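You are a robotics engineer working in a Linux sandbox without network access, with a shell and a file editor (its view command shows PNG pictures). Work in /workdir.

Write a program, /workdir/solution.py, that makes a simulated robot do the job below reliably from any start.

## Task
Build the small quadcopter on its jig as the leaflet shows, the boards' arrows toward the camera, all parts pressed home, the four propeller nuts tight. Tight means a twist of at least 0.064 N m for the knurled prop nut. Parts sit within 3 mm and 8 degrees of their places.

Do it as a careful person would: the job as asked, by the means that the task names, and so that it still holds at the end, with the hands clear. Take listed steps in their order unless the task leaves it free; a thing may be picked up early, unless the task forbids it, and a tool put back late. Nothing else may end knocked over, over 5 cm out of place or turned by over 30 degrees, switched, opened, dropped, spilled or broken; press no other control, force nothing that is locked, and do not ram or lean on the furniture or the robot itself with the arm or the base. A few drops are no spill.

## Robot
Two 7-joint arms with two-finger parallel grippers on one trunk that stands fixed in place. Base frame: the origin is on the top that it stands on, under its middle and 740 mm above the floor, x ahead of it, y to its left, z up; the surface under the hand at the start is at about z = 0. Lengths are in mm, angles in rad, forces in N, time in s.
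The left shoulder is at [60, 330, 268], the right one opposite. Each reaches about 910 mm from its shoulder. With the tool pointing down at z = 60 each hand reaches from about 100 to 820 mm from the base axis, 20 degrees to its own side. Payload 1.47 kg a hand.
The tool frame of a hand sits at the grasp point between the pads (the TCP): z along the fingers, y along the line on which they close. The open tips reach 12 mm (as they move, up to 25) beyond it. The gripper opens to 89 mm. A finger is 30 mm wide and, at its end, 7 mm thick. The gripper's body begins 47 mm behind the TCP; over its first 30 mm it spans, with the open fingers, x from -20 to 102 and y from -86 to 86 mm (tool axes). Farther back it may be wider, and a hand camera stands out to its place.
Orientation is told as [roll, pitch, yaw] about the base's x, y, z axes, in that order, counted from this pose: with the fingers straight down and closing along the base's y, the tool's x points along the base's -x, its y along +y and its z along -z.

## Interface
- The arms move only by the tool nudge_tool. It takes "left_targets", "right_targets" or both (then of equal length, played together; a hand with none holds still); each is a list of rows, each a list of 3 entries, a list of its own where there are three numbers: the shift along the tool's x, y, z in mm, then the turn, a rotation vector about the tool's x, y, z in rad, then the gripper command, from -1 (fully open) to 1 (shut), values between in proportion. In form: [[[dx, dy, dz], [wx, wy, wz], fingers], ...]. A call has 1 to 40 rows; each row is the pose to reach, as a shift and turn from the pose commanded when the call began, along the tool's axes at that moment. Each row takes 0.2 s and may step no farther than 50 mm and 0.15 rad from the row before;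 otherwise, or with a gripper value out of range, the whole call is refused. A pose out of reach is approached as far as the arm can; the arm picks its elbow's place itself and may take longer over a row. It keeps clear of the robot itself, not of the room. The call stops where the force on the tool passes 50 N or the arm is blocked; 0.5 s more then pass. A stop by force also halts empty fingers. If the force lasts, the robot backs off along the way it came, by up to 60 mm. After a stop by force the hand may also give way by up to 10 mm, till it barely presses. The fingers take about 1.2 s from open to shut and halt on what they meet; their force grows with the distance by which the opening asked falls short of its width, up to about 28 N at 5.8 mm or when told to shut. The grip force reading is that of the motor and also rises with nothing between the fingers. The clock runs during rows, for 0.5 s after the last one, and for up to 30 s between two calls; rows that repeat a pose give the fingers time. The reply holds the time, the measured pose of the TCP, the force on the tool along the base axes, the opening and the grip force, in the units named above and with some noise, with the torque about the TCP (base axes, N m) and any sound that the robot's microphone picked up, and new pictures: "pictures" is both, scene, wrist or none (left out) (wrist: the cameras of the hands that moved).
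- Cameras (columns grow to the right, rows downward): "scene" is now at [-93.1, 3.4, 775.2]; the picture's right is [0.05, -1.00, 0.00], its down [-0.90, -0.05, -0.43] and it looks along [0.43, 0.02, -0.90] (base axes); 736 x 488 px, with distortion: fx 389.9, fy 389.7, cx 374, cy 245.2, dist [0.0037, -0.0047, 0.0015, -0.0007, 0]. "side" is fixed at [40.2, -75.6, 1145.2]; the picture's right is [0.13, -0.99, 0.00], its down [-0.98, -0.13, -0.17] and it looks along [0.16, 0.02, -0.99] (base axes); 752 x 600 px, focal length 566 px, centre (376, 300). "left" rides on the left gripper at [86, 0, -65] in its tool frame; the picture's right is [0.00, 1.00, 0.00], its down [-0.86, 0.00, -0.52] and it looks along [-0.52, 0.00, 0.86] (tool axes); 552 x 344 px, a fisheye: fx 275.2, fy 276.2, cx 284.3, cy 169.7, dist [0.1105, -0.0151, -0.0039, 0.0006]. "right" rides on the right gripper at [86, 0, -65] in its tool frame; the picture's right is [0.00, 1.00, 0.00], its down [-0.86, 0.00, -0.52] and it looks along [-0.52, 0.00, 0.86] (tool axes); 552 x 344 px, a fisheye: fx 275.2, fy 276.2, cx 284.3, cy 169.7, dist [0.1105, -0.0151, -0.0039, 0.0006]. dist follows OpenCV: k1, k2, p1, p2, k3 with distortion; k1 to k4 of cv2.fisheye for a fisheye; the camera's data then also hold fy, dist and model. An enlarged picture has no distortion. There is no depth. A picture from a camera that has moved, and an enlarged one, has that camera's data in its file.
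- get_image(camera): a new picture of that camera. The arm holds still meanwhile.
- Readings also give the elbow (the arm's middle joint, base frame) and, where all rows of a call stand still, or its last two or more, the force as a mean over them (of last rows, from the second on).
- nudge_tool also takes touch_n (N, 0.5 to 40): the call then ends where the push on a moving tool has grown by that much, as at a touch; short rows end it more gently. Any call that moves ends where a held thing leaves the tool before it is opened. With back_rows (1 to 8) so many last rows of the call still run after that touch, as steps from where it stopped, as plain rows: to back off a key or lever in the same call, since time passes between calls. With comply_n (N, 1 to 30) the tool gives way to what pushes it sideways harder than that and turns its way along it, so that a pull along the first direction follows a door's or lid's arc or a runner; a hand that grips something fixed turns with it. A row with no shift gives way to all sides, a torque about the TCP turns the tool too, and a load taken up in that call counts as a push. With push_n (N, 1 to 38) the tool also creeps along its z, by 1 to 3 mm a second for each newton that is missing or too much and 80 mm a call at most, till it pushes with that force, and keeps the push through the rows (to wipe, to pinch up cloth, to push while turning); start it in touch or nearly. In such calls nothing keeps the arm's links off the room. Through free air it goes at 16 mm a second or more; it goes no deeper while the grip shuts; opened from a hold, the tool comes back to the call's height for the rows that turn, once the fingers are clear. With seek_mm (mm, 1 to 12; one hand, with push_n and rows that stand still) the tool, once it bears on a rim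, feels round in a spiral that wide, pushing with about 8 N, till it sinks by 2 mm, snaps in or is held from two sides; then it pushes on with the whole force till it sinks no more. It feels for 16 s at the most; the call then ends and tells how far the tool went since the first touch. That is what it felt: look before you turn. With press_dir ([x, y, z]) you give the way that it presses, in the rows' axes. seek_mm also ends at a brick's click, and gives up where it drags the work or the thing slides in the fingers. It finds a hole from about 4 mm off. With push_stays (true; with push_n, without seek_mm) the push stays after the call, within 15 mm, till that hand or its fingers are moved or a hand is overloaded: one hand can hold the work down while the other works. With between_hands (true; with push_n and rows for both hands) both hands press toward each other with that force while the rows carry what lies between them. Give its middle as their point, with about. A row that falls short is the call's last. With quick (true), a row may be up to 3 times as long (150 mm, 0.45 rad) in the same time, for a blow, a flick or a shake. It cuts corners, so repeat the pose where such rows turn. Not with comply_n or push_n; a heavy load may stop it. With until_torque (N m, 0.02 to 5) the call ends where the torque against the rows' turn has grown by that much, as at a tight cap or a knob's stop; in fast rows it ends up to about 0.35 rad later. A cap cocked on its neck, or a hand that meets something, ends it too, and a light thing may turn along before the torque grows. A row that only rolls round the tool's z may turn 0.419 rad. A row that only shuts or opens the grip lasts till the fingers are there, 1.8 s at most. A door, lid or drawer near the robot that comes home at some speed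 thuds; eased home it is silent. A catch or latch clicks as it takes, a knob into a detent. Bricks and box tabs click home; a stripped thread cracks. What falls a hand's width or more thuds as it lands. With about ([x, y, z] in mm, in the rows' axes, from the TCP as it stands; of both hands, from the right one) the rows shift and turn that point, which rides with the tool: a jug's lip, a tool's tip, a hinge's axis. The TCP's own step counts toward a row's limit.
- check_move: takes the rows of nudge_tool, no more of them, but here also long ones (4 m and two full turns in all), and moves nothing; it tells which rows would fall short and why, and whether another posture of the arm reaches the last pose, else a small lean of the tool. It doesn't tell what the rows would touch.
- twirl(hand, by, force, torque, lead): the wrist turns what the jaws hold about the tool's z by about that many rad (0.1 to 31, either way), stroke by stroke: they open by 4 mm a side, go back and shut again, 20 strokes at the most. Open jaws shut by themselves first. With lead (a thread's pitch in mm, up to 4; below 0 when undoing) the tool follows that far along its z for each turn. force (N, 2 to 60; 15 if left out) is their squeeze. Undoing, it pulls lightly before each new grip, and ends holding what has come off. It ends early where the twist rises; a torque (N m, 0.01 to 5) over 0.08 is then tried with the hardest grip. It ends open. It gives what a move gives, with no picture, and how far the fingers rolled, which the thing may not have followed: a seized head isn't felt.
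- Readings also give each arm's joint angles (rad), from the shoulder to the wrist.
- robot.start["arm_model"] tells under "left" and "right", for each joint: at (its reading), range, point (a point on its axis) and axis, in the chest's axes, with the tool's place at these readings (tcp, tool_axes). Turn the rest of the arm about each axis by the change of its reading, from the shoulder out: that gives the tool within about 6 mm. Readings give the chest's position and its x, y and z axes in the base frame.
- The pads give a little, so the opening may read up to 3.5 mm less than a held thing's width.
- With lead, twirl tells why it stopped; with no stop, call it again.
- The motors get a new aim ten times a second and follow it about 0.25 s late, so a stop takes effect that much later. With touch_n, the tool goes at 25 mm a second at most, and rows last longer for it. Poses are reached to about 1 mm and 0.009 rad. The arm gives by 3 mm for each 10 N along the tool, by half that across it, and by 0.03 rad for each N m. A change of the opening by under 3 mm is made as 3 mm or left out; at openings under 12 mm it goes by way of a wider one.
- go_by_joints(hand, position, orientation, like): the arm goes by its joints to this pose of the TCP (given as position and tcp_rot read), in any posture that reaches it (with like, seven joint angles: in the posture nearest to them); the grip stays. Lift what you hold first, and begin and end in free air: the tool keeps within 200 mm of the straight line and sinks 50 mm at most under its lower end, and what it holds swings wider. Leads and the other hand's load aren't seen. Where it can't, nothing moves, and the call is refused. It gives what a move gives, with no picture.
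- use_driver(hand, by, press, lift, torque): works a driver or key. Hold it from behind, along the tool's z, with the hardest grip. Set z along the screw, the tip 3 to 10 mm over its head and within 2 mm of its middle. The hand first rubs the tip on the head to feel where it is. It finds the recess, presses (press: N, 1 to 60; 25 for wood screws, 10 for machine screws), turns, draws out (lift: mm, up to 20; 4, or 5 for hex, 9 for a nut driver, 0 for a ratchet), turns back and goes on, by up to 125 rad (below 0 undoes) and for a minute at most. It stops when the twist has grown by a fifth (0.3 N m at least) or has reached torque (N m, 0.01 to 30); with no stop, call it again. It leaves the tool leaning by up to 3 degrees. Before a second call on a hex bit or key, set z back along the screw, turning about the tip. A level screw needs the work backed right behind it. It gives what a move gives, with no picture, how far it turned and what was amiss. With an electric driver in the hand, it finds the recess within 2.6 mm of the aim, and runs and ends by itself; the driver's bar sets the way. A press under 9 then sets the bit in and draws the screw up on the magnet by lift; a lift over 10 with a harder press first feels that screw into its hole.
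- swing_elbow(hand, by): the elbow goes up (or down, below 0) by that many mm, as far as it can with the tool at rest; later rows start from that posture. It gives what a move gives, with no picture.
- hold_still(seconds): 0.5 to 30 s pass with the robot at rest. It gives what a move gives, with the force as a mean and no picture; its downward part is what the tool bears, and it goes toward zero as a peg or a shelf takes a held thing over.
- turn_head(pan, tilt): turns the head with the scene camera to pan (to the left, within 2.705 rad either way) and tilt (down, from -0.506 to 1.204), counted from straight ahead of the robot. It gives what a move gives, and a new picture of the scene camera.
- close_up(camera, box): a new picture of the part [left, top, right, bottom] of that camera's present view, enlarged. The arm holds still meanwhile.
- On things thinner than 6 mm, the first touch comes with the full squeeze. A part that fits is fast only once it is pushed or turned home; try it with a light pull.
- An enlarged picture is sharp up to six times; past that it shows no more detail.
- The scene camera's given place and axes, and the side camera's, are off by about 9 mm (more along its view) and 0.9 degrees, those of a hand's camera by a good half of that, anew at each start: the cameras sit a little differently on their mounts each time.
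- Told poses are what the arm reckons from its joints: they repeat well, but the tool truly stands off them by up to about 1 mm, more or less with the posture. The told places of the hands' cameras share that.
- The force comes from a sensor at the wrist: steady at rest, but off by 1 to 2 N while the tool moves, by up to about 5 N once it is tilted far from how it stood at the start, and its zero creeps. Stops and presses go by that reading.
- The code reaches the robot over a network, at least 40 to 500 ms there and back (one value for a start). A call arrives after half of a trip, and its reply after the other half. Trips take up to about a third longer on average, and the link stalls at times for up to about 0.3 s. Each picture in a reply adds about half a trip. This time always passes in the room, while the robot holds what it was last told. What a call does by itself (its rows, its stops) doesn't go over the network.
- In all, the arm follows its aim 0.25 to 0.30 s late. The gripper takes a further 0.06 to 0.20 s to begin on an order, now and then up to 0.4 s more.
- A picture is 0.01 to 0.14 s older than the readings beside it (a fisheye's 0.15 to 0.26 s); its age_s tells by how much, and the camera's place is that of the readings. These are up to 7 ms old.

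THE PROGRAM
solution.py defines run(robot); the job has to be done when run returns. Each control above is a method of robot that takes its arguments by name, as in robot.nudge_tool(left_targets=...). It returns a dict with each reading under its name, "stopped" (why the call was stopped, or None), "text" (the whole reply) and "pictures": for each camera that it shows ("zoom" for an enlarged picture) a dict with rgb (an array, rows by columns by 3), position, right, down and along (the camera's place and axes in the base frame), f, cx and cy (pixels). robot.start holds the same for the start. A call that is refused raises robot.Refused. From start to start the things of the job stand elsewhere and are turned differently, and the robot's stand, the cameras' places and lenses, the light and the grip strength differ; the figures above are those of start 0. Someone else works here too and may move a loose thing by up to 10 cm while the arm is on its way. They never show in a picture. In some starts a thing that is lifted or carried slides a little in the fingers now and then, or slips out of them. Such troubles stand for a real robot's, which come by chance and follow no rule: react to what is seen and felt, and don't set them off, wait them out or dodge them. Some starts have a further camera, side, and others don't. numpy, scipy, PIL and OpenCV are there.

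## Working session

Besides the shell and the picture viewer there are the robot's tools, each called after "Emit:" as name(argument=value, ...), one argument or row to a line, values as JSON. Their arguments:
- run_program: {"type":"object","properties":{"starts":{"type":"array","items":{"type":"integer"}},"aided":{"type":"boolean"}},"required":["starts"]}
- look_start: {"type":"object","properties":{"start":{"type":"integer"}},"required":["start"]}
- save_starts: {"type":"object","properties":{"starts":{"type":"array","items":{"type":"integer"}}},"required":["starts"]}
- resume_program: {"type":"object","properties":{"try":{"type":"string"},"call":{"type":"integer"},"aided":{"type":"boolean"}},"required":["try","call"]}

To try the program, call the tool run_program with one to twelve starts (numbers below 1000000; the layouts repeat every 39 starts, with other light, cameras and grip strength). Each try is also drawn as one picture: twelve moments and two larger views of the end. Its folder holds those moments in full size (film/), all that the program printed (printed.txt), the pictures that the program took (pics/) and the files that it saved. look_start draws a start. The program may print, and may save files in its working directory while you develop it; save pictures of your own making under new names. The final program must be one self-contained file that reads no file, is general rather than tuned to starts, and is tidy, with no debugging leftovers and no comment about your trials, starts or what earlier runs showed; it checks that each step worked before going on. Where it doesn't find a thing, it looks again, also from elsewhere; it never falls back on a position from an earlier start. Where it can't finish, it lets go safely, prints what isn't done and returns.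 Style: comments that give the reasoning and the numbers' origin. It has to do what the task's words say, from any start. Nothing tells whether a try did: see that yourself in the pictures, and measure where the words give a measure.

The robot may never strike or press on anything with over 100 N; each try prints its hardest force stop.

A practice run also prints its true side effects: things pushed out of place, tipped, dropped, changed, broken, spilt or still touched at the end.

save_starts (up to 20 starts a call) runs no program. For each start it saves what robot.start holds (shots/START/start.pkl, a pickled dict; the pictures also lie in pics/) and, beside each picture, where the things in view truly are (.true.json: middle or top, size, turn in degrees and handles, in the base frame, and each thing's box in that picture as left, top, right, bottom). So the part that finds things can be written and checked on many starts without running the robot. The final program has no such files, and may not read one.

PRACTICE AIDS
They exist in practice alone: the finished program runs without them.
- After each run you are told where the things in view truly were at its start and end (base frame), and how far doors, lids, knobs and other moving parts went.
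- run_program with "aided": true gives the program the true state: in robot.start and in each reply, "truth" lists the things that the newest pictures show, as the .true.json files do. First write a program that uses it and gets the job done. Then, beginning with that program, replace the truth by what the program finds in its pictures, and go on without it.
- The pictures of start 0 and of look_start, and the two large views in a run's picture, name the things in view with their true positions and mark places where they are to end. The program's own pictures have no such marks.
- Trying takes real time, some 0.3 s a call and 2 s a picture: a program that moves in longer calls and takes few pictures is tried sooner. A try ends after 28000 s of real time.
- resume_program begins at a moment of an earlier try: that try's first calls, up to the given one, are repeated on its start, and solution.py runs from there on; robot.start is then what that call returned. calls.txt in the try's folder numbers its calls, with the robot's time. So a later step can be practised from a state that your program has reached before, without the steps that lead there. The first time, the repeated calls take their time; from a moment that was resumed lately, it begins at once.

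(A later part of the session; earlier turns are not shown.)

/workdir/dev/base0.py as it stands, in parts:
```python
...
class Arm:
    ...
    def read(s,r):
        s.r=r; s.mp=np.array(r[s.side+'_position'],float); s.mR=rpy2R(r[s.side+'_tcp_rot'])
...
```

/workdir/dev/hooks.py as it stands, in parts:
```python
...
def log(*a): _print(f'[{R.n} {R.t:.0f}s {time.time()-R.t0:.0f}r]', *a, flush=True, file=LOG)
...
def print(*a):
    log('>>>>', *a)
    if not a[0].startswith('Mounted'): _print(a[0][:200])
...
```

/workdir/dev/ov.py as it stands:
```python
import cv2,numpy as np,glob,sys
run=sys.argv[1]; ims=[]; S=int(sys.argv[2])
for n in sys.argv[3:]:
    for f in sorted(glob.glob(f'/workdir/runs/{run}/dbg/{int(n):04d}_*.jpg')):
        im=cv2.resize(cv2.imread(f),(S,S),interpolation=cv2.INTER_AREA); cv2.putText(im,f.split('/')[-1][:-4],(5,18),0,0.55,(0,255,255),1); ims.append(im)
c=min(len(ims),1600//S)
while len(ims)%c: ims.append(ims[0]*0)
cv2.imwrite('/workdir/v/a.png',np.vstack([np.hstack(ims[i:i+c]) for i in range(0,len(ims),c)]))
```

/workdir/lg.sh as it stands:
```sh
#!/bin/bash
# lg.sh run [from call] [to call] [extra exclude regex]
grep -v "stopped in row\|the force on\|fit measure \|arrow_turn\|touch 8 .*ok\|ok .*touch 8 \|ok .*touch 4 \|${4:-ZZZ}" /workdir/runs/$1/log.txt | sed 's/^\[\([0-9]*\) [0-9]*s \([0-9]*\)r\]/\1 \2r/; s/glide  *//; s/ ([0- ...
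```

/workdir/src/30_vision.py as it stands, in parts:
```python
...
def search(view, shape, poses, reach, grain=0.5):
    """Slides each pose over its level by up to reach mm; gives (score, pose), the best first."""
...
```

```bash
cd /workdir; W=200 ./lg.sh 026_start68 0 9999 'fit |touch|press|twist' | head -150
```

```text
21 49r hand_eye (array([-3.41, -3.12, 0.75, -0.5 , -0.04, 0.05]), array([344.29, 113.86, 21.4 ]), np.float64(167.28))
21 49r fit survey 0.78 [ 3.7 -2.38 -0.09 -0.61 -0.26 0.17] 
21 59r take_in_scene ante[303,-308,7]76 batt[478,22,11]86 came[326,-21,10]90 deck[553,333,7]88 flig[190,-251,4]46 guar[419,318,15]82 guar[226,321,15]65 nut[134,-103,7]93 nut[445,-350,7]88 nut[127,124,
21 59r ==== step 0 speed control board at x 0, y 0 of the frame
22 67r REFUSED go_by_joints it found no way there; nothing moved
22 67r swing FAILED to [ -50.08 -101.04 135. ] at [313.8 84.8 159.9]
22 67r REFUSED go_by_joints it found no way there; nothing moved
22 67r swing FAILED to [ -50.08 -101.04 190. ] at [313.8 84.8 159.9]
23 69r REFUSED go_by_joints it found no way there; nothing moved
23 69r swing FAILED to [ -50.08 -101.04 135. ] at [314. 85.3 190.4]
23 69r >>>> Trying another view: the left hand did not get through.
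24 70r REFUSED go_by_joints it found no way there; nothing moved
24 70r swing FAILED to [ -90.64 -128.14 135. ] at [314. 85.3 190.4]
24 70r REFUSED go_by_joints it found no way there; nothing moved
24 70r swing FAILED to [ -90.64 -128.14 190. ] at [314. 85.3 190.4]
24 71r REFUSED go_by_joints it found no way there; nothing moved
24 71r swing FAILED to [ -90.64 -128.14 135. ] at [314. 85.3 190.4]
24 71r >>>> Trying another view: the left hand did not get through.
28 83r look_round left [ -2. -217. 4.] spee[-2,-217,4]74
31 87r is_allowed NO right 48.0 [ 6.19 -183. 128.01] z [-0.08 -0.33 -0.94] x [ 0.23 0.91 -0.34]
39 91r next_move left spee[-2,-217,5]74 cost 23.8 w 38 margin 5.0 lean 0.20->0.20 goal [293.65 -92.04 0. ] TABLE
44 97r fit pick 0.99 [-0.08 0.15 -0.65 0.03 0.12 -0.02] colour 1.00
48 103r pick width 38.1 force 27.7
49 105r REFUSED go_by_joints it found no way there; nothing moved
49 105r swing FAILED to [ 12.34 -46.99 190. ] at [ -9. -214.8 131.5]
50 108r REFUSED go_by_joints it found no way there; nothing moved
50 108r swing FAILED to [ 12.34 -46.99 190. ] at [ -8.8 -215.2 190. ]
50 108r REFUSED go_by_joints it found no way there; nothing moved
50 108r swing FAILED to [ 12.34 -46.99 190. ] at [ -8.8 -215.2 190. ]
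50 108r >>>> Trying anew: the left hand did not get through.
54 117r fit measure_grip 0.90 [-0.95 -0.05 -0.33 0.06 -0. -0.05] colour 0.81
56 121r stop touch 2.5 off [-0.14 -0.58 2.11] F [-0.1, -0.1, 0.7] w 38.1 sq 28.1
60 127r REFUSED go_by_joints it found no way there; nothing moved
60 127r swing FAILED to [-117.66 -169.04 135. ] at [ -10.2 -215.4 126. ]
64 131r look_round left [ -2. -217. 4.] spee[-3,-217,4]76
70 138r is_allowed NO right 48.0 [ -1.7 -212.12 128.06] z [-0.08 -0.33 -0.94] x [ 0.23 0.91 -0.34]
73 139r next_move left spee[-3,-217,4]76 cost 23.9 w 38 margin 5.0 lean 0.20->0.20 goal [293.65 -92.04 0. ] TABLE
78 144r fit pick 0.98 [-0.03 -0.14 -0.08 0.02 0.07 -0.02] colour 1.00
82 149r pick width 38.1 force 27.5
83 152r REFUSED go_by_joints it found no way there; nothing moved
83 152r swing FAILED to [ 11.85 -46.92 190. ] at [ -10. -215. 131.3]
84 154r REFUSED go_by_joints it found no way there; nothing moved
84 154r swing FAILED to [ 11.85 -46.92 190. ] at [ -10. -215.4 190. ]
84 155r REFUSED go_by_joints it found no way there; nothing moved
84 155r swing FAILED to [ 11.85 -46.92 190. ] at [ -10. -215.4 190. ]
84 155r >>>> Trying anew: the left hand did not get through.
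88 163r fit measure_grip 0.92 [-0.29 0.06 0.27 -0.03 0.16 0.07] colour 0.81
90 168r stop touch 2.5 off [ 0.15 -0.45 1.5 ] F [0.1, -0.1, 0.4] w 38.1 sq 27.7
94 173r REFUSED go_by_joints it found no way there; nothing moved
94 173r swing FAILED to [-118.39 -169.51 135. ] at [ -10. -215.4 126.3]
98 177r look_round left [ -3. -217. 4.] spee[-4,-218,4]76
100 181r is_allowed NO right 48.0 [ 4.73 -183.43 128.03] z [-0.08 -0.33 -0.94] x [ 0.23 0.91 -0.34]
112 188r next_move left spee[-3,-218,4]76 cost 24.4 w 38 margin 5.0 lean 0.20->0.20 goal [293.65 -92.04 0. ] TABLE
117 194r fit pick 0.99 [-0.16 0.01 0.23 -0.02 -0.06 0. ] colour 1.00
121 200r pick width 38.1 force 28.0
122 202r REFUSED go_by_joints it found no way there; nothing moved
122 202r swing FAILED to [ 11.35 -46.86 190. ] at [ -9.9 -215.1 130.8]
123 203r REFUSED go_by_joints it found no way there; nothing moved
123 203r swing FAILED to [ 11.35 -46.86 190. ] at [ -10.7 -214.7 189.3]
123 204r REFUSED go_by_joints it found no way there; nothing moved
123 204r swing FAILED to [ 11.35 -46.86 190. ] at [ -10.7 -214.7 189.3]
123 204r >>>> Trying anew: the left hand did not get through.
127 212r fit measure_grip 0.88 [-0.55 -0.03 0.42 0.18 0.05 0.08] colour 0.89
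129 217r stop touch 2.5 off [0.18 0.48 1.2 ] F [-0.2, -0.2, 0.7] w 38.1 sq 27.9
133 222r REFUSED go_by_joints it found no way there; nothing moved
133 222r swing FAILED to [-119.09 -169.69 135. ] at [ -11.4 -214.9 127. ]
137 227r look_round left [ -4. -218. 4.] spee[-4,-217,4]74
138 230r is_allowed NO right 48.0 [ 4.54 -182.88 128.1 ] z [-0.08 -0.33 -0.94] x [ 0.24 0.91 -0.34]
139 231r next_move left spee[-4,-217,4]74 cost 23.9 w 38 margin 5.0 lean 0.36->0.35 goal [293.65 -92.04 0. ] TABLE
139 232r REFUSED go_by_joints it found no way there; nothing moved
139 232r swing FAILED to [ -38.4 -208.16 127.96] at [-118.7 -169.9 134.9]
145 239r fit pick 0.99 [ 0.2 -0.09 -0.3 0.01 0.11 -0.03] colour 1.00
149 245r pick width 38.1 force 28.0
151 251r REFUSED go_by_joints it found no way there; nothing moved
151 251r swing FAILED to [243.87 -2.61 340. ] at [ -7.4 -215.4 339.6]
151 252r REFUSED go_by_joints it found no way there; nothing moved
151 252r swing FAILED to [243.87 -2.61 340. ] at [ -7.4 -215.4 339.6]
151 253r REFUSED go_by_joints it found no way there; nothing moved
151 253r swing FAILED to [293.65 -92.71 410. ] at [ -7.4 -215.4 339.6]
151 253r >>>> Trying anew: the left hand did not get through.
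155 261r fit measure_grip 0.87 [-0.1 0.4 -0.16 -0.08 0.1 0. ] colour 0.89
157 265r stop touch 2.5 off [ 0.08 -0.08 1.7 ] F [-0.2, -0.2, 0.8] w 38.1 sq 27.9
161 269r REFUSED go_by_joints it found no way there; nothing moved
161 269r swing FAILED to [-118.86 -169.16 135. ] at [ -15.5 -214.3 128.1]
165 275r look_round left [ -3. -217. 4.] spee[-4,-217,4]75
169 280r next_move left spee[-4,-217,4]75 cost 24.8 w 38 margin 5.0 lean 0.20->0.20 goal [293.65 -92.04 0. ] TABLE
174 286r fit pick 0.92 [-0.25 0.04 -0.2 -0.01 -0.01 -0.13] colour 1.00
178 292r pick width 38.1 force 26.9
179 294r REFUSED go_by_joints it found no way there; nothing moved
179 294r swing FAILED to [ 16.16 -47.45 190. ] at [ -2.8 -213.2 132.6]
180 296r REFUSED go_by_joints it found no way there; nothing moved
180 296r swing FAILED to [ 16.16 -47.45 190. ] at [ -3.3 -213.6 189.9]
180 296r REFUSED go_by_joints it found no way there; nothing moved
180 296r swing FAILED to [ 16.16 -47.45 190. ] at [ -3.3 -213.6 189.9]
180 296r >>>> Trying anew: the left hand did not get through.
184 305r fit measure_grip 0.76 [-0.36 0.07 0.22 -0.07 -0.14 0.19] colour 1.00
186 309r stop touch 2.5 off [0.04 0.86 1.12] F [0.0, 0.0, 0.6] w 38.1 sq 27.1
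190 314r REFUSED go_by_joints it found no way there; nothing moved
190 314r swing FAILED to [-119.41 -169.37 135. ] at [ -2.5 -208.3 126.6]
194 320r look_round left [ -4. -217. 4.] spee[-4,-217,4]75
195 322r is_allowed NO right 48.0 [ 4.02 -182.6 128.11] z [-0.08 -0.33 -0.94] x [ 0.24 0.91 -0.34]
196 324r is_allowed NO right 48.0 [ -3.58 -216.86 29.37] z [ 0.34 -0.09 -0.94] x [-0.91 0.24 -0.35]
197 325r next_move left spee[-4,-217,4]75 cost 23.5 w 38 margin 5.0 lean 0.36->0.35 goal [293.65 -92.04 0. ] TABLE
197 325r REFUSED go_by_joints it found no way there; nothing moved
197 325r swing FAILED to [ -39.04 -207.85 127.97] at [-120. -169.3 134.6]
203 330r fit pick 0.97 [ 0.01 -0.41 -0.24 0.02 0.1 -0.04] colour 1.00
207 336r pick width 38.1 force 27.8
209 340r REFUSED go_by_joints it found no way there; nothing moved
209 340r swing FAILED to [293.93 -91.57 340. ] at [ -8.6 -215.2 339.6]
209 341r REFUSED go_by_joints it found no way there; nothing moved
209 341r swing FAILED to [244.42 -2.31 340. ] at [ -8.6 -215.2 339.6]
209 342r REFUSED go_by_joints it found no way there; nothing moved
209 342r swing FAILED to [244.42 -2.31 340. ] at [ -8.6 -215.2 339.6]
209 342r >>>> Trying anew: the left hand did not get through.
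213 350r fit measure_grip 0.85 [ 0.08 0.24 -0.3 0.04 0.24 0.03] colour 0.98
215 354r stop touch 2.5 off [-0.73 -0.31 1.88] F [-0.3, -0.2, 0.7] w 38.1 sq 28.3
219 358r REFUSED go_by_joints it found no way there; nothing moved
219 358r swing FAILED to [-119.62 -169.23 135. ] at [ -16.9 -214.5 128.6]
223 363r look_round left [ -4. -217. 4.] spee[-4,-217,4]75
226 369r next_move left spee[-5,-218,4]75 cost 25.8 w 38 margin 5.0 lean 0.20->0.20 goal [293.65 -92.04 0. ] TABLE
231 375r fit pick 0.90 [ 0.1 0.55 0.04 0.05 -0.03 -0.08] colour 1.00
235 381r pick width 38.1 force 28.1
236 383r REFUSED go_by_joints it found no way there; nothing moved
236 383r swing FAILED to [ 15.76 -47.4 190. ] at [ -3.8 -213. 131.1]
237 386r REFUSED go_by_joints it found no way there; nothing moved
237 386r swing FAILED to [ 15.76 -47.4 190. ] at [ -3.7 -212.7 190.1]
237 387r REFUSED go_by_joints it found no way there; nothing moved
237 387r swing FAILED to [ 15.76 -47.4 190. ] at [ -3.7 -212.7 190.1]
237 387r >>>> Trying anew: the left hand did not get through.
241 394r fit measure_grip 0.76 [-0.71 0.24 0.63 0.01 -0.31 -0.04] colour 1.00
243 399r stop touch 2.5 off [0.08 0.05 0.76] F [0.1, -0.3, 0.6] w 38.1 sq 28.3
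247 404r REFUSED go_by_joints it found no way there; nothing moved
247 404r swing FAILED to [-119.99 -169.18 135. ] at [ -2.4 -209.1 127. ]
251 410r look_round left [ -5. -217. 4.] spee[-5,-218,4]76
253 414r is_allowed NO right 48.0 [ 3.49 -183.99 128.07] z [-0.08 -0.33 -0.94] x [ 0.24 0.91 -0.34]
257 419r next_move right spee[-5,-218,4]76 cost 25.7 w 38 margin 5.0 lean 0.50->0.50 goal [293.65 -92.04 0. ] TABLE
268 452r hand_eye (array([-1.61, -7.01, 1.43, -0.23, -0.45, 0.12]), array([345.07, 113.15, 21.4 ]), np.float64(167.19))
273 462r fit pick 0.92 [ 0.78 -0.83 0.33 -0.17 0.07 -0.11] colour 0.98
277 467r pick width 38.1 force 28.1
281 475r fit measure_grip 0.81 [-0.42 0.41 -0.06 0.09 0.23 -0.01] colour 0.41
283 479r stop touch 2.5 off [0.28 0.4 1.69] F [0.1, 0.2, 0.6] w 38.1 sq 27.6
289 488r look_round right [294. -92. 4.] teal[393,-136,20]87 teal[383,-185,20]84 oran[405,-88,20]83 spee[295,-91,5]78 came[327,-21,10]84 rece[215,-111,6]69
290 490r next_move right spee[294,-91,5]78 cost 6.8 w 38 margin 5.0 lean 0.00->0.00 goal [345.07 113.15 23.8 ] seat
295 497r fit pick 0.95 [ 0.14 -0.1 0.02 -0.03 -0. -0.01] colour 1.00
299 503r pick width 38.1 force 27.6
303 513r fit measure_grip 0.89 [-0.75 -0.23 0.4 -0.05 -0.09 0. ] colour 1.00
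303 513r fit align 0.96 [ 0.36 -0.2 -0. -0.03 -0.02 0.01] 
305 523r stop touch 14 off [ 0.09 0.14 11.35] F [-0.1, 0.1, 0.1] w 38.1 sq 27.8
308 527r fit height_on_seat 0.87 [ 0.31 0.4 -0.11 0.3 -0.12 -0.42] colour 0.89
308 527r ==== step 1 flight control board at x 0, y 0 of the frame
```

View /workdir/runs/026_start68/film.png

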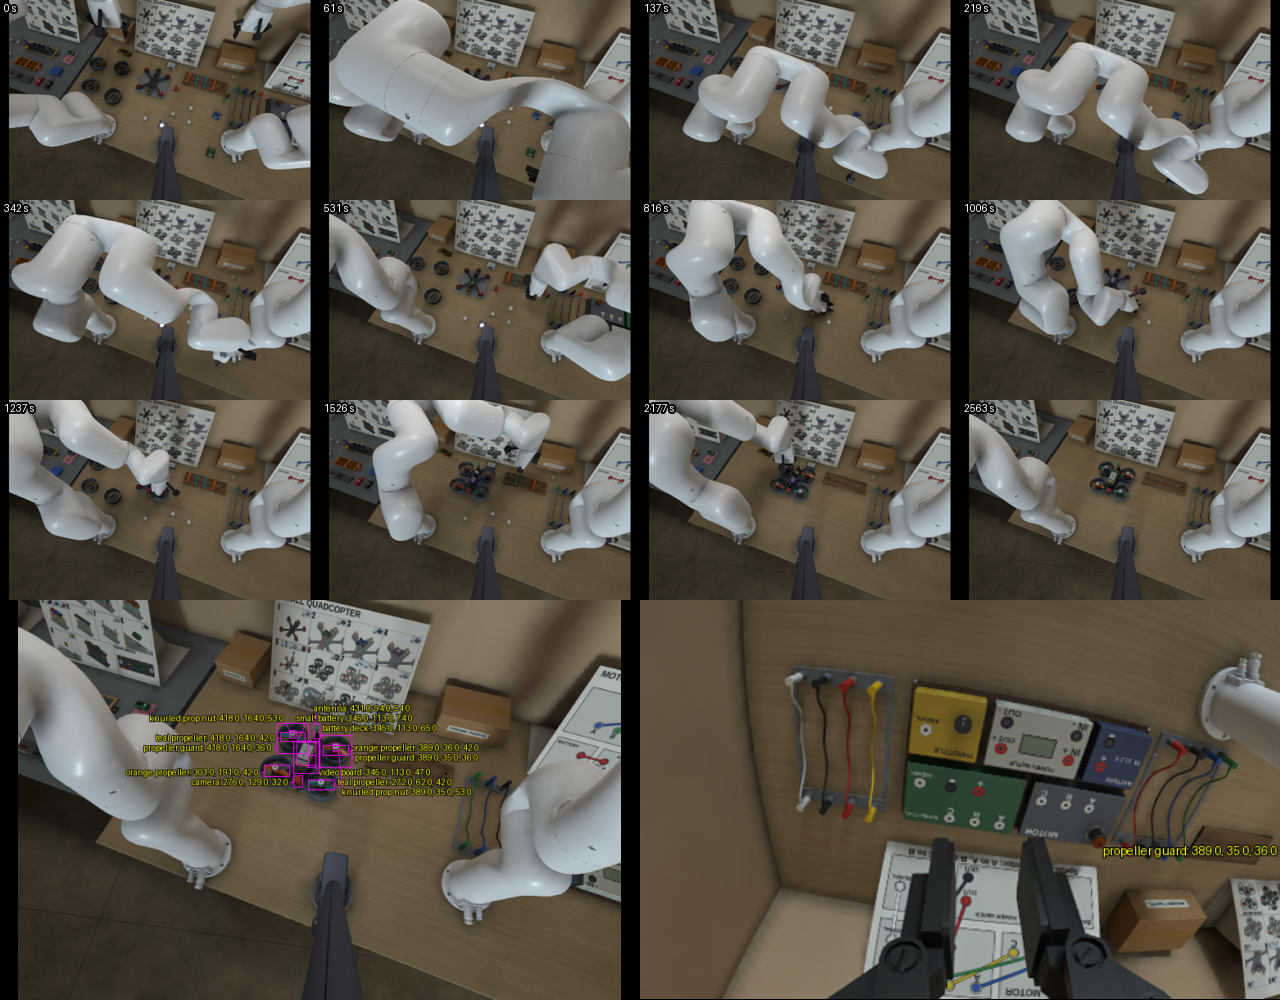

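```bash
cd /workdir; W=200 ./lg.sh 026_start68 309 9999 'fit |touch|press|twist' | cut -c1-170 | head -120
```

```text
312 533r look_round right [ 191. -251. 4.] ante[303,-308,7]76 flig[190,-251,5]73
315 539r is_allowed NO left 48.0 [ 190.05 -250.6 123.65] z [-0. -0. -1.] x [ 0.53 0.85 -0. ]
317 542r is_allowed NO left 43.0 [ 190.05 -250.6 123.65] z [-0. -0. -1.] x [ 0.53 0.85 -0. ]
318 543r is_allowed NO left 48.0 [ 190.05 -250.6 25.61] z [-0. -0. -1.] x [-0.53 -0.85 0. ]
319 544r is_allowed NO left 43.0 [ 190.05 -250.6 25.61] z [-0. -0. -1.] x [-0.53 -0.85 0. ]
321 547r is_allowed NO left 48.0 [ 190.05 -250.6 123.66] z [-0. -0. -1.] x [-0.85 0.53 0. ]
323 549r is_allowed NO left 48.0 [ 190.05 -250.6 123.66] z [-0. -0. -1.] x [ 0.85 -0.53 -0. ]
325 552r is_allowed NO left 43.0 [ 190.05 -250.6 123.66] z [-0. -0. -1.] x [-0.85 0.53 0. ]
327 554r is_allowed NO left 43.0 [ 190.05 -250.6 123.66] z [-0. -0. -1.] x [ 0.85 -0.53 -0. ]
335 558r next_move right flig[190,-251,5]73 cost 23.3 w 38 margin 5.0 lean 0.20->0.20 goal [ 260.78 -183.03 0. ] TABLE
340 564r fit pick 0.96 [ 0.88 -0.36 0.12 0.02 -0.05 -0.05] colour 1.00
344 570r pick width 38.1 force 28.5
348 580r fit measure_grip 0.81 [-0.41 -0.02 -0.07 -0.02 -0.12 0.05] colour 1.00
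350 584r stop touch 2.5 off [-0.23 0.26 1.72] F [0.6, -0.2, -0.2] w 38.1 sq 28.1
356 592r look_round right [ 261. -183. 4.] oran[371,-234,20]85 teal[383,-185,20]84 ante[303,-308,7]76 flig[260,-183,5]79 rece[214,-110,6]82
357 594r next_move right flig[261,-182,5]79 cost 6.8 w 38 margin 5.0 lean 0.00->0.00 goal [345.07 113.15 32.8 ] seat
362 600r fit pick 0.98 [ 0.03 -0.13 0.13 0.02 -0. -0.04] colour 1.00
366 606r pick width 38.1 force 27.8
370 617r fit measure_grip 0.89 [ 1.01 -0.4 0.57 -0.07 -0.22 -0.08] colour 1.00
370 617r fit align 0.82 [ 0.64 0.17 -0.17 0.01 0.02 0.08] 
372 628r stop touch 14 off [ 0.43 0.09 11.76] F [0.2, -0.4, 0.4] w 38.1 sq 28.1
375 632r fit height_on_seat 0.92 [ 0.59 0.04 0.06 -0.01 0.27 0.05] colour 0.98
375 632r ==== step 2 video board at x 0, y 0 of the frame
388 659r take_in_scene ante[302,-308,7]74 batt[478,22,11]85 batt[457,555,12]31 came[326,-20,10]90 deck[553,333,7]88 guar[419,318,15]83 guar[226,322,15]80 guar[435,475,15]
390 669r look_round left [435. 97. 0.] batt[478,22,11]79
392 673r look_round left [320. 25. 0.] came[326,-21,10]71
394 683r look_round left [261. 469. 0.] guar[277,468,15]51
396 692r look_round left [362. 212. 0.] guar[419,318,15]76
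398 698r look_round left [125. 414. 0.] rece[43,412,9]57 guar[226,322,15]80
401 705r look_round left [96. 14. 0.] nut[125,120,7]73 vide[103,30,4]47 nut[133,-107,7]86 nut[167,-19,7]85
404 709r look_round left [103. 30. 4.] nut[133,-107,7]86 nut[167,-19,7]85 vide[104,32,4]74 nut[127,124,7]80
413 715r next_move left vide[104,32,4]74 cost 17.1 w 38 margin 5.0 lean 0.50->0.50 goal [293.65 -92.04 0. ] TABLE
418 722r fit pick 0.83 [ 0.33 -0.36 -0.15 0.04 -0.04 0.11] colour 0.81
422 727r pick width 38.1 force 27.6
426 737r fit measure_grip 0.76 [-0.01 -0.82 0.08 0.16 -0.9 0.28] colour 0.57
428 741r stop touch 2.5 off [0.18 0.3 1.32] F [0.3, 0.1, 0.6] w 38.1 sq 28.3
434 748r look_round left [294. -92. 4.] teal[383,-185,20]83 oran[405,-87,20]77 teal[394,-136,20]77 vide[293,-92,5]72 came[325,-21,10]77 rece[214,-111,6]69
435 750r next_move left vide[294,-92,4]72 cost 6.7 w 38 margin 5.0 lean 0.00->0.00 goal [345.07 113.15 41.8 ] seat
440 755r fit pick 0.95 [-0.03 0.05 0.15 -0.02 -0. -0.02] colour 1.00
444 761r pick width 38.1 force 27.9
448 778r fit measure_grip 0.85 [-0.58 -0.14 0.29 -0.01 -0.29 0.04] colour 0.57
448 778r fit align 0.80 [ 0.02 0.07 0.34 0.02 -0.03 0.05] 
450 793r stop touch 14 off [ 0.24 -0.54 11.2 ] F [0.3, 0.1, 1.0] w 38.1 sq 28.4
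453 798r fit height_on_seat 0.87 [-0.13 -0.14 -0.59 0.01 0.1 -0.11] colour 1.00
453 798r ==== step 3 receiver at x -60, y 0 of the frame
457 805r look_round left [ 214. -111. 6.] rece[214,-111,6]80 nut[168,-16,7]78 nut[134,-104,7]76
458 807r led_turn 0.72
458 807r next_move left rece[214,-111,6]80 cost 6.0 w 18 margin 5.0 lean 0.74->0.62 goal [231.25 -40.99 1.25] TABLE
463 816r fit pick 1.00 [-0.9 0.65 -0.08 0.06 0. -0.11] colour 1.00
467 822r pick width 18.0 force 28.1
468 825r REFUSED go_by_joints it found no way there; nothing moved
468 825r swing FAILED to [246.96 -50.06 133.19] at [212.2 -94. 132.7]
468 826r REFUSED go_by_joints it found no way there; nothing moved
468 826r swing FAILED to [246.96 -50.06 190. ] at [212.2 -94. 132.7]
468 827r REFUSED go_by_joints it found no way there; nothing moved
468 827r swing FAILED to [227.76 -11.01 190. ] at [212.2 -94. 132.7]
468 827r >>>> Trying anew: the left hand did not get through.
472 834r fit measure_grip 0.96 [-0.12 -0.35 -0.15 -0.01 -0.11 -0. ] colour 1.00
474 839r stop touch 2.5 off [0.33 0.03 1.56] F [0.5, 0.4, 0.8] w 18.0 sq 27.7
481 849r look_round left [ 214. -110. 6.] rece[215,-111,6]81 nut[168,-16,7]79 nut[134,-104,7]76
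482 850r led_turn 0.73
482 851r next_move left rece[214,-111,6]81 cost 6.5 w 18 margin 5.0 lean 0.74->0.62 goal [231.23 -41.05 1.25] TABLE
487 858r fit pick 1.00 [-0.42 0.89 -0.05 0.06 -0. -0.09] colour 1.00
491 863r pick width 18.0 force 27.6
492 866r REFUSED go_by_joints it found no way there; nothing moved
492 866r swing FAILED to [249.8 -41.05 133.28] at [213.4 -93.7 133.3]
492 867r REFUSED go_by_joints it found no way there; nothing moved
492 867r swing FAILED to [249.8 -41.05 190. ] at [213.4 -93.7 133.3]
492 868r REFUSED go_by_joints it found no way there; nothing moved
492 868r swing FAILED to [233.08 -8.35 190. ] at [213.4 -93.7 133.3]
492 868r >>>> Trying anew: the left hand did not get through.
496 876r fit measure_grip 0.96 [ 0.16 -0.27 -0.06 0. 0.09 -0.01] colour 1.00
498 880r ok touch 2.5 off [ 0.13 -0.27 1.26] F [0.2, 0.1, 2.7] w 18.0 sq 28.2
504 890r look_round left [ 214. -110. 6.] nut[168,-16,7]82 rece[214,-111,6]82 nut[134,-104,7]78
505 892r led_turn 0.73
505 892r next_move left rece[214,-112,6]82 cost 6.4 w 18 margin 5.0 lean 0.74->0.62 goal [231.25 -41.12 1.25] TABLE
510 899r fit pick 1.00 [-0.22 -0.05 0.18 0.07 -0. -0.06] colour 1.00
514 905r pick width 18.0 force 27.5
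515 907r REFUSED go_by_joints it found no way there; nothing moved
515 907r swing FAILED to [247.2 -31.91 133.5 ] at [213.2 -96. 132.6]
515 908r REFUSED go_by_joints it found no way there; nothing moved
515 908r swing FAILED to [247.2 -31.91 190. ] at [213.2 -96. 132.6]
515 909r REFUSED go_by_joints it found no way there; nothing moved
515 909r swing FAILED to [234.61 -7.56 190. ] at [213.2 -96. 132.6]
515 909r >>>> Trying anew: the left hand did not get through.
519 916r fit measure_grip 0.97 [ 0.29 -0.1 -0.06 0.03 0.15 -0.05] colour 1.00
521 920r stop touch 2.5 off [ 0.27 -0.3 1.29] F [0.2, 0.2, 0.7] w 18.0 sq 27.6
528 931r look_round left [ 214. -112. 6.] nut[168,-16,7]83 nut[134,-104,7]80 rece[214,-112,6]80
529 933r led_turn 0.72
529 933r next_move left rece[214,-112,6]80 cost 6.6 w 18 margin 5.0 lean 0.74->0.62 goal [231.36 -41.18 1.25] TABLE
534 944r fit pick 1.00 [-0.51 0.06 0.14 0.07 -0. -0.1 ] colour 1.00
538 951r pick width 18.0 force 27.8
539 954r REFUSED go_by_joints it found no way there; nothing moved
539 954r swing FAILED to [231.36 -22.68 133.18] at [212.6 -95.9 133. ]
539 954r REFUSED go_by_joints it found no way there; nothing moved
539 954r swing FAILED to [231.36 -22.68 190. ] at [212.6 -95.9 133. ]
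539 955r REFUSED go_by_joints it found no way there; nothing moved
539 955r swing FAILED to [226.09 -11.83 190. ] at [212.6 -95.9 133. ]
539 955r >>>> Trying anew: the left hand did not get through.
543 962r fit measure_grip 0.97 [ 0.16 -0.31 -0.22 0.03 -0.04 -0.07] colour 1.00
545 966r stop touch 2.5 off [ 0.18 -0.13 1.54] F [0.4, 0.2, 0.3] w 18.0 sq 27.8
552 975r look_round left [ 214. -112. 6.] nut[168,-16,7]84 rece[214,-112,6]82 nut[134,-104,7]79
553 977r led_turn 0.72
553 977r next_move left rece[214,-113,6]82 cost 6.6 w 18 margin 5.0 lean 0.74->0.62 goal [231.36 -41.18 1.25] TABLE
558 983r fit pick 1.00 [-0.29 0.43 0.08 0. 0. -0.1 ] colour 1.00
562 988r pick width 18.0 force 27.2
563 991r REFUSED go_by_joints it found no way there; nothing moved
563 991r swing FAILED to [231.36 -22.8 133.64] at [212.9 -96. 133.7]
563 992r REFUSED go_by_joints it found no way there; nothing moved
563 992r swing FAILED to [231.36 -22.8 190. ] at [212.9 -96. 133.7]
563 993r REFUSED go_by_joints it found no way there; nothing moved
563 993r swing FAILED to [226.05 -11.85 190. ] at [212.9 -96. 133.7]
563 993r >>>> Trying anew: the left hand did not get through.
567 999r fit measure_grip 0.79 [-0.01 -0.29 -0.16 -0.01 -0. 0.03] colour 1.00
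569 1003r stop touch 2.5 off [0.02 0.12 1.81] F [0.3, 0.5, 0.7] w 18.0 sq 28.1
576 1012r look_round left [ 214. -112. 6.] nut[168,-16,7]79 nut[134,-103,7]77 rece[213,-112,6]72 rece[82,-148,9]41
577 1013r led_turn 0.01
579 1018r led_turn 0.73
579 1018r next_move left rece[214,-113,6]72 cost 6.9 w 18 margin 5.0 lean 0.74->0.62 goal [231.3 -41.17 1.25] TABLE
584 1026r fit pick 1.00 [-0.6 0.5 0.03 0.06 -0. -0.16] colour 1.00
```

```bash
cd /workdir; W=200 ./lg.sh 026_start68 584 800 'REFUSED|is_allowed' | cut -c1-170 | head -130
```

```text
584 1026r fit pick 1.00 [-0.6 0.5 0.03 0.06 -0. -0.16] colour 1.00
588 1031r pick width 18.0 force 27.6
589 1034r REFUSED go_by_joints it found no way there; nothing moved
589 1034r swing FAILED to [240.5 -25.23 133.35] at [212.3 -96.3 133.5]
589 1035r REFUSED go_by_joints it found no way there; nothing moved
589 1035r swing FAILED to [240.5 -25.23 190. ] at [212.3 -96.3 133.5]
589 1036r REFUSED go_by_joints it found no way there; nothing moved
589 1036r swing FAILED to [232.16 -8.81 190. ] at [212.3 -96.3 133.5]
589 1036r >>>> Trying anew: the left hand did not get through.
593 1043r fit measure_grip 0.94 [ 0.46 -0.54 -0.15 0.06 -0.77 -0.11] colour 0.72
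595 1047r stop touch 2.5 off [ 0.09 -0.49 1.53] F [0.1, 0.6, 0.2] w 18.0 sq 27.6
602 1057r look_round left [ 213. -112. 6.] rece[82,-148,9]41 nut[168,-16,7]83 rece[214,-114,6]81 nut[135,-104,7]78
603 1058r led_turn 0.74
603 1058r next_move left rece[214,-114,6]81 cost 7.4 w 18 margin 5.0 lean 0.74->0.62 goal [231.23 -41.05 1.25] TABLE
608 1064r fit pick 1.00 [-0.2 0.56 0.11 0.01 0. -0.09] colour 1.00
612 1070r pick width 18.0 force 27.4
613 1072r REFUSED go_by_joints it found no way there; nothing moved
613 1072r swing FAILED to [249.8 -41.05 133.62] at [213.1 -97.6 133.6]
613 1073r REFUSED go_by_joints it found no way there; nothing moved
613 1073r swing FAILED to [249.8 -41.05 190. ] at [213.1 -97.6 133.6]
613 1075r REFUSED go_by_joints it found no way there; nothing moved
613 1075r swing FAILED to [233.08 -8.35 190. ] at [213.1 -97.6 133.6]
613 1075r >>>> Trying anew: the left hand did not get through.
617 1081r fit measure_grip 0.78 [ 0.32 -0.23 -0.16 -0.04 -0. 0.07] colour 1.00
619 1086r stop touch 2.5 off [ 0.01 -0.18 1.93] F [0.1, 0.3, 0.2] w 18.0 sq 27.7
626 1097r look_round left [ 214. -113. 6.] rece[82,-148,9]41 nut[167,-16,7]81 nut[134,-103,7]77 rece[214,-112,6]71
627 1099r led_turn 0.01
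629 1105r led_turn 0.74
629 1105r next_move left rece[214,-113,6]71 cost 7.7 w 18 margin 5.0 lean 0.74->0.62 goal [231.43 -41.17 1.25] TABLE
634 1114r fit pick 1.00 [-0.62 0.25 0.09 0.07 -0. -0.07] colour 1.00
638 1121r pick width 18.0 force 28.2
639 1126r REFUSED go_by_joints it found no way there; nothing moved
639 1126r swing FAILED to [222.09 -24.99 133.99] at [212.8 -97.8 133.2]
643 1140r fit measure_grip 0.92 [-0.18 0.03 -0.2 0.01 -0.15 -0.02] colour 1.00
645 1145r stop touch 2.5 off [0.27 0.26 1.9 ] F [0.1, 0.3, 0.5] w 18.0 sq 28.4
651 1153r look_round left [231. -41. 9.] nut[134,-103,7]77 rece[231,-40,9]86 came[326,-20,10]83 nut[168,-16,7]82
652 1155r led_turn 1.02
652 1155r next_move left rece[231,-40,9]86 cost 7.4 w 18 margin 5.0 lean 0.00->0.00 goal [403.57 99.83 21.4 ] seat
657 1160r fit pick 0.98 [ 0.3 -0.21 0.1 0.02 0.01 -0.02] colour 1.00
661 1165r pick width 18.0 force 28.2
665 1175r fit measure_grip 0.76 [-0.91 -0.4 0.83 -0.06 -0.7 0.04] colour 1.00
665 1175r fit align 0.92 [-0.13 0.26 -0.04 0. -0. 0.02] 
667 1182r stop touch 14 off [-0.68 0.06 15.62] F [-0.6, 0.4, 0.4] w 18.0 sq 28.0
667 1182r >>>> The receiver did not go down; leading it on anew.
669 1187r fit measure_grip 0.85 [-0.32 -0.42 0.37 -0.04 -0.3 -0.01] colour 1.00
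669 1187r fit align 0.92 [-0.15 0.68 -0.3 0.01 -0.02 0.05] 
671 1193r stop touch 14 off [ 1.17 -0.64 17.61] F [0.0, 0.1, 0.4] w 18.0 sq 27.8
671 1193r >>>> The receiver did not go down; leading it on anew.
673 1197r fit measure_grip 0.84 [ 0.05 0.28 0.04 -0.04 -0.07 0.01] colour 1.00
673 1197r fit align 0.92 [ 0.25 0.39 0.13 -0. 0.01 0.01] 
675 1205r stop touch 14 off [-0.08 -0.22 14.84] F [-0.5, 0.5, -0.3] w 18.0 sq 27.5
675 1205r >>>> The receiver did not go down; leading it on anew.
677 1209r fit measure_grip 0.80 [-0.25 0.1 0.18 -0.05 -0.04 0.03] colour 1.00
677 1209r fit align 0.94 [ 0.07 0.14 -0.18 0.01 -0. 0.06] 
679 1214r stop touch 14 off [ 0.7 -0.85 17.27] F [-0.3, -0.1, 1.1] w 18.0 sq 27.9
679 1214r >>>> The receiver did not go down; leading it on anew.
681 1218r fit measure_grip 0.79 [-0.15 -0.05 0.1 -0.02 -0.07 -0.02] colour 1.00
681 1218r fit align 0.91 [ 0.05 0.31 -0.13 0. -0. 0.03] 
683 1224r stop touch 14 off [ 1.66 -0.66 17.31] F [-0.4, 0.5, 0.8] w 18.0 sq 27.7
683 1224r >>>> The receiver did not go down; leading it on anew.
685 1227r fit measure_grip 0.84 [ 0.2 -0.16 -0.14 -0.04 -0.01 -0.03] colour 1.00
685 1227r fit align 0.91 [ 0.21 0.29 -0.13 0.01 -0. 0.05] 
687 1235r stop touch 14 off [ 1.23 -0.57 11.66] F [-0.7, 0.7, 1.6] w 18.0 sq 28.3
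690 1239r fit height_on_seat 1.00 [ 0.48 -0.7 0.07 0.17 0.25 0.18] colour 1.00
695 1246r press True aim [-1.87 0.44 -3.5 ] at [ 0.77 -0.34 0.83] rot [-0.19 -0.31 0.14] F [-1.3 2.2 8.6] w 0.0 
696 1249r press True aim [-2.84 1.11 -7. ] at [ 0.77 -0.34 0.63] rot [-0.31 -0.34 0.14] F [-2.8 3. 16.2] w 0.0 
697 1252r nudge_tool ['heard: snap']
697 1252r press True aim [ -4.03 1.9 -10.5 ] at [ 0.77 -0.04 -0.47] rot [-0.22 -0.19 0.08] F [-2.4 2.6 19.3] w 0.0 
698 1254r press True aim [ 0. 0. -0.47] at [ 1.27 -0.24 -0.27] rot [ 0.06 0.28 -0.03] F [-2.6 0.5 3.5] w 0.0 
699 1257r press True aim [ 0. 0. 12.] at [ 1.47 -0.34 11.73] rot [0.03 0.11 0.08] F [-0.1 0. -0.1] w 0.0 
699 1257r ==== step 4 camera at x 66, y 0 of the frame
702 1262r look_round left [326. -20. 10.] oran[405,-87,20]77 teal[394,-136,20]77 came[325,-20,10]71
703 1264r next_move left came[325,-20,10]71 cost 4.8 w 19 margin 5.0 lean 0.00->0.00 goal [280.72 127.8 21.4 ] seat
708 1273r fit pick 1.00 [ 0.52 -0.47 0.36 0.01 -0.12 -0.07] colour 1.00
712 1278r pick width 18.9 force 27.9
716 1288r fit measure_grip 0.80 [-0.39 -0.07 0.46 0.14 -0.4 0.34] colour 0.43
716 1288r fit align 0.97 [ 0.79 -0.17 -0.03 0. 0.02 -0.03] 
718 1296r stop touch 14 off [-0.14 -0.05 12.57] F [-0.9, 0.9, 1.5] w 18.9 sq 28.1
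721 1300r fit height_on_seat 0.98 [ 0.34 0.2 0.49 -0.13 0.3 0.51] colour 1.00
726 1307r press True aim [ 0.21 0.25 -3.5 ] at [0.49 0.15 1.03] rot [ 0.05 0.22 -0.11] F [-3.7 2.7 11.2] w 0.0 
727 1310r nudge_tool ['heard: snap']
727 1310r press True aim [-0.84 0.5 -7. ] at [ 0.29 -0.15 -0.17] rot [-0.11 0.02 -0.11] F [-4.3 3.8 18.3] w 0.0 
728 1312r press True aim [ 0. 0. -0.17] at [ 0.29 -0.15 0.03] rot [-0.09 0.14 0.01] F [ 0. -0.1 0.8] w 0.0 
729 1314r press True aim [ 0. 0. 11.9] at [ 0.09 -0.25 12.03] rot [-0.11 0.02 0.01] F [-0.1 0.2 -0.2] w 0.0 
729 1314r ==== step 5 antenna at x -88, y 0 of the frame
733 1322r look_round left [ 302. -308. 7.] oran[371,-233,20]79 ante[302,-307,7]68
736 1334r next_move left ante[302,-307,8]68 cost 23.6 w 16.6 margin 5.0 lean 0.96->0.55 goal [430.88 93.62 21.4 ] seat
742 1345r fit pick 0.77 [-0.1 0.44 -0.08 0.04 0.05 0.04] colour 1.00
746 1351r pick width 16.4 force 28.1
750 1362r fit antenna 0.75 [-0.3 0.47 1.38 0.15 0.25 -0.01] tip [-0.37 0.74 -1.06] off goal [-0.2 1.02 26.47]
750 1362r fit align 0.82 [ 0.65 -0.73 0.14 -0. 0.06 0.02] 
752 1370r stop touch 8 off [0.2 0.51 8.22] F [0.1, 0.3, 0.5] w 16.4 sq 27.8
753 1373r fit antenna 0.74 [ 1.08 -0.17 -1.09 -0.1 -1.51 0. ] tip [ 0.09 -0.14 0.64] off goal [0.26 0.4 1.28]
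756 1380r fit height_on_seat 0.86 [ 0.16 -0.77 0.41 1.13 -0.04 -0.02] colour 1.00
761 1388r press True aim [ 0.08 0.13 -3.5 ] at [ 1.42 -0.73 0.36] rot [ 0. -0.11 -0.17] F [-0.6 0.4 7. ] w 0.0 
762 1392r press True aim [-1.42 0.91 -7. ] at [ 1.52 -0.63 0.06] rot [-0.1 -0.41 -0.17] F [-0.3 0.7 13. ] w 0.0 
763 1396r nudge_tool ['heard: snap']
763 1396r press True aim [ -2.99 1.64 -10.5 ] at [ 1.92 -0.43 -1.24] rot [-0.26 -0.58 -0.05] F [ 1.6 0.1 15.1] w 0.0 
764 1398r press True aim [ 0. 0. -1.24] at [ 0.32 -0.23 -0.54] rot [ 0.11 0.12 -0.17] F [-0.5 0.4 2.6] w 0.0 
765 1401r press True aim [ 0. 0. 12.] at [ 0.82 0.07 11.96] rot [ 0. 0. -0.17] F [ 0.1 -0.2 -0.3] w 0.0 
765 1401r ==== step 6 guard at x 60, y 66 of the frame
767 1405r look_round left [419. 318. 15.] deck[553,333,7]88 guar[419,318,15]62
768 1408r next_move left guar[419,318,16]62 cost 3.4 w 28.6 margin 5.0 lean 0.00->0.00 goal [271.92 62.11 21.4 ] seat
773 1413r fit pick 0.88 [ 0.33 0.04 -0.06 -0.02 -0.1 0.06] colour 0.52
777 1420r pick width 29.4 force 27.8
781 1430r fit measure_grip 0.73 [ 0.61 0.32 -0.25 0.11 -0.12 0.22] colour 0.78
781 1430r fit align 0.73 [ 0.51 -0.39 0.2 0.05 -0.04 0.05] 
783 1439r stop touch 4 off [ 0.44 -0.4 6.45] F [0.0, 0.3, 0.4] w 29.4 sq 28.1
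786 1444r fit height_on_seat 0.80 [ 0.48 -0.61 -0.13 -0.18 0.15 0.28] colour 0.85
791 1456r press True aim [-0.47 0.12 -3.5 ] at [ 0.67 -0.72 4.9 ] rot [-0.15 0.21 0.16] F [-4.4 6.4 22. ] w 29.4 
792 1459r press True aim [-1.8 1.81 -7. ] at [ 0.67 -0.92 2.6 ] rot [-0.39 -0.12 0.27] F [-2.9 3.5 22. ] w 29.4 
793 1462r nudge_tool ['heard: snap']
793 1462r press True aim [ -2.9 3.26 -10.5 ] at [-0.03 -0.52 0.2 ] rot [-0.49 -0.07 0.21] F [-1.4 1.3 22.3] w 29.4 
794 1464r press True aim [0. 0. 0.2] at [-0.03 -0.12 0.3 ] rot [-0.31 0.03 0.04] F [-0.2 -1.8 0. ] w 29.4 
796 1467r press True aim [ 0. 0. 12.] at [-0.33 -0.32 11.6 ] rot [0. 0. 0.1] F [-0.1 0.1 -0.2] w 33.5 
796 1467r ==== step 7 guard at x 60, y -66 of the frame
799 1473r look_round left [436. 475. 15.] guar[435,475,15]58
800 1476r next_move left guar[434,475,16]58 cost 10.5 w 28.6 margin 5.0 lean 0.00->0.00 goal [301.21 190.82 21.4 ] seat
```

```bash
cd /workdir; cat > dev/stat1.py <<'E'
import re,glob,numpy as np,collections
np.set_printoptions(precision=2,suppress=True,linewidth=170)
S=collections.defaultdict(list)
def nums(s): return np.array([float(x) for x in re.findall(r'-?\d+\.?\d*',s)])
for f in sorted(glob.glob('/workdir/runs/0[12]*/log.txt')):
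    if f[14:17]<'019': continue
    L=open(f).read().split('\n'); kind=None; first=False
    for i,l in enumerate(L):
        m=re.search(r'==== step \d+ (\w+)',l)
        if m: kind=m.group(1)
        if 'pick width' in l: first=True
        if 'fit measure_grip' in l and i+1<len(L) and ('fit align' in L[i+1] or 'fit align' in L[i+2]):
            v=nums(l.split('measure_grip')[1]); 
            st=[x for x in L[i+1:i+6] if 'touch' in x and 'off' in x]
            fail=any('did not go down' in x for x in L[i+1:i+6])
            off=nums(st[0].split('off')[1])[:3] if st else np.zeros(3)
            if first: S[kind].append(np.r_[v[:7],off,fail])
            first=False
for k,v in S.items():
    v=np.array(v); print(k,len(v),'mean',v.mean(0),'\n      sd',v.std(0))
print(np.array(S['receiver'])); print(np.array(S['camera']))
E
python3 dev/stat1.py
```

```text
speed 10 mean [ 0.88 -0.35 -0.12  0.52 -0.06 -0.06 -0.07  0.17 -0.04 11.49  0.  ] 
      sd [0.05 0.46 0.36 0.63 0.05 0.19 0.11 0.18 0.34 0.36 0.  ]
flight 9 mean [ 0.86 -0.82 -0.15  0.57 -0.01 -0.3   0.01  0.34 -0.03 11.26  0.  ] 
      sd [0.04 0.96 0.46 0.31 0.05 0.25 0.13 0.18 0.34 0.42 0.  ]
video 9 mean [ 0.83 -0.38 -0.18  0.22  0.04 -0.15  0.06  0.27 -0.13 11.9   0.  ] 
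      sd [0.05 0.78 0.34 0.65 0.1  0.44 0.21 0.26 0.25 0.58 0.  ]
receiver 9 mean [ 0.84 -0.72  0.03  0.76 -0.02 -0.53  0.04 -0.14  0.07 13.07  0.11] 
      sd [0.04 0.38 0.61 1.42 0.07 0.37 0.06 0.37 0.2  1.1  0.31]
camera 9 mean [ 0.84  0.06 -0.13  0.15  0.03 -0.36  0.09 -0.08  0.24 13.34  0.11] 
      sd [0.06 0.66 0.45 0.2  0.14 0.18 0.17 0.2  0.21 1.07 0.31]
antenna 8 mean [ 0.81  0.73 -0.21 -0.3   0.01 -1.06 -0.01  0.48  0.18  8.78  0.  ] 
      sd [0.11 1.55 0.45 1.19 0.15 2.96 0.19 0.34 0.38 0.78 0.  ]
guard 16 mean [ 0.75  0.23 -0.2  -0.04 -0.    0.06  0.09  0.26 -0.07 11.57  0.  ] 
      sd [0.02 0.3  0.45 0.34 0.12 0.13 0.17 0.23 0.26 5.94 0.  ]
teal 8 mean [ 0.89 -0.58 -0.4   0.12  0.02 -0.    0.    0.42 -0.19 11.4   0.  ] 
      sd [0.07 0.74 0.33 0.17 0.05 0.05 0.   0.17 0.34 0.3  0.  ]
orange 8 mean [ 0.87 -0.34 -0.43  0.1   0.01 -0.01  0.    0.38 -0.11 17.78  0.38] 
      sd [0.06 0.75 0.35 0.13 0.06 0.06 0.   0.22 0.37 8.15 0.48]
nut 16 mean [ 0.9   0.1  -0.33 -0.21 -0.01 -0.01  0.   -0.03 -0.   13.65  0.  ] 
      sd [0.03 0.36 0.34 0.25 0.04 0.07 0.   0.33 0.31 0.34 0.  ]
deck 8 mean [ 0.85  0.11  0.07 -0.26 -0.01 -0.03  0.08  0.26  0.07 12.99  0.  ] 
      sd [0.04 0.66 0.34 0.26 0.09 0.37 0.17 0.39 0.28 0.41 0.  ]
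battery 6 mean [ 0.76 -0.56  0.34  0.19  0.04 -0.06  0.03  0.27 -0.15 14.29  0.17] 
      sd [0.05 0.52 0.82 0.32 0.08 0.39 0.32 0.3  0.36 0.36 0.37]
[[ 0.85 -0.97  0.02  0.02  0.   -0.46  0.12 -0.61 -0.07 12.62  0.  ]
 [ 0.83 -0.09 -0.29 -0.78  0.07  0.49 -0.02  0.61 -0.3  13.61  0.  ]
 [ 0.88 -0.31 -0.17  0.02 -0.04 -0.68 -0.01 -0.1   0.32 13.69  0.  ]
 [ 0.89 -0.64  0.8   0.71  0.07 -0.67  0.   -0.31 -0.08 12.01  0.  ]
 [ 0.87 -0.65  1.07  4.55 -0.01 -0.7   0.07 -0.08  0.05 13.39  0.  ]
 [ 0.81 -0.55 -0.37  0.34  0.04 -0.74  0.02 -0.09  0.3  11.97  0.  ]
 [ 0.8  -0.85  0.51  0.63 -0.15 -0.74  0.16  0.17 -0.01 12.33  0.  ]
 [ 0.89 -1.5  -0.94  0.52 -0.06 -0.54  0.02 -0.13  0.33 12.39  0.  ]
 [ 0.76 -0.91 -0.4   0.83 -0.06 -0.7   0.04 -0.68  0.06 15.62  1.  ]]
[[ 0.76  0.09 -0.29  0.09  0.14 -0.42  0.33  0.07  0.34 13.02  0.  ]
 [ 0.91  0.67 -1.04 -0.06 -0.2  -0.19 -0.18 -0.14  0.11 13.22  0.  ]
 [ 0.89 -0.16 -0.34  0.13  0.09 -0.07  0.13 -0.48  0.3  12.95  0.  ]
 [ 0.86  0.07  0.17  0.35 -0.17 -0.35 -0.16  0.08  0.45 12.97  0.  ]
 [ 0.91  1.21  0.76  0.04 -0.08 -0.37  0.18  0.19  0.46 13.28  0.  ]
 [ 0.84 -1.02 -0.23  0.17  0.17 -0.33  0.03  0.09  0.44 16.32  1.  ]
 [ 0.72 -0.62  0.03 -0.17 -0.02 -0.77  0.01 -0.2   0.26 12.75  0.  ]
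 [ 0.83  0.66 -0.15  0.37  0.2  -0.36  0.09 -0.21 -0.13 12.97  0.  ]
 [ 0.8  -0.39 -0.07  0.46  0.14 -0.4   0.34 -0.14 -0.05 12.57  0.  ]]
```

```bash
cd /workdir; python3 dev/ov.py 026_start68 420 665 669 677 685 690 716; grep -c . runs/026_start61/log.txt; grep '>>>>' runs/026_start61/log.txt | grep -v Mounted | head; grep -h 'REFUSED' runs/026_start61/log.txt | wc -l
```

```text
447
0
```

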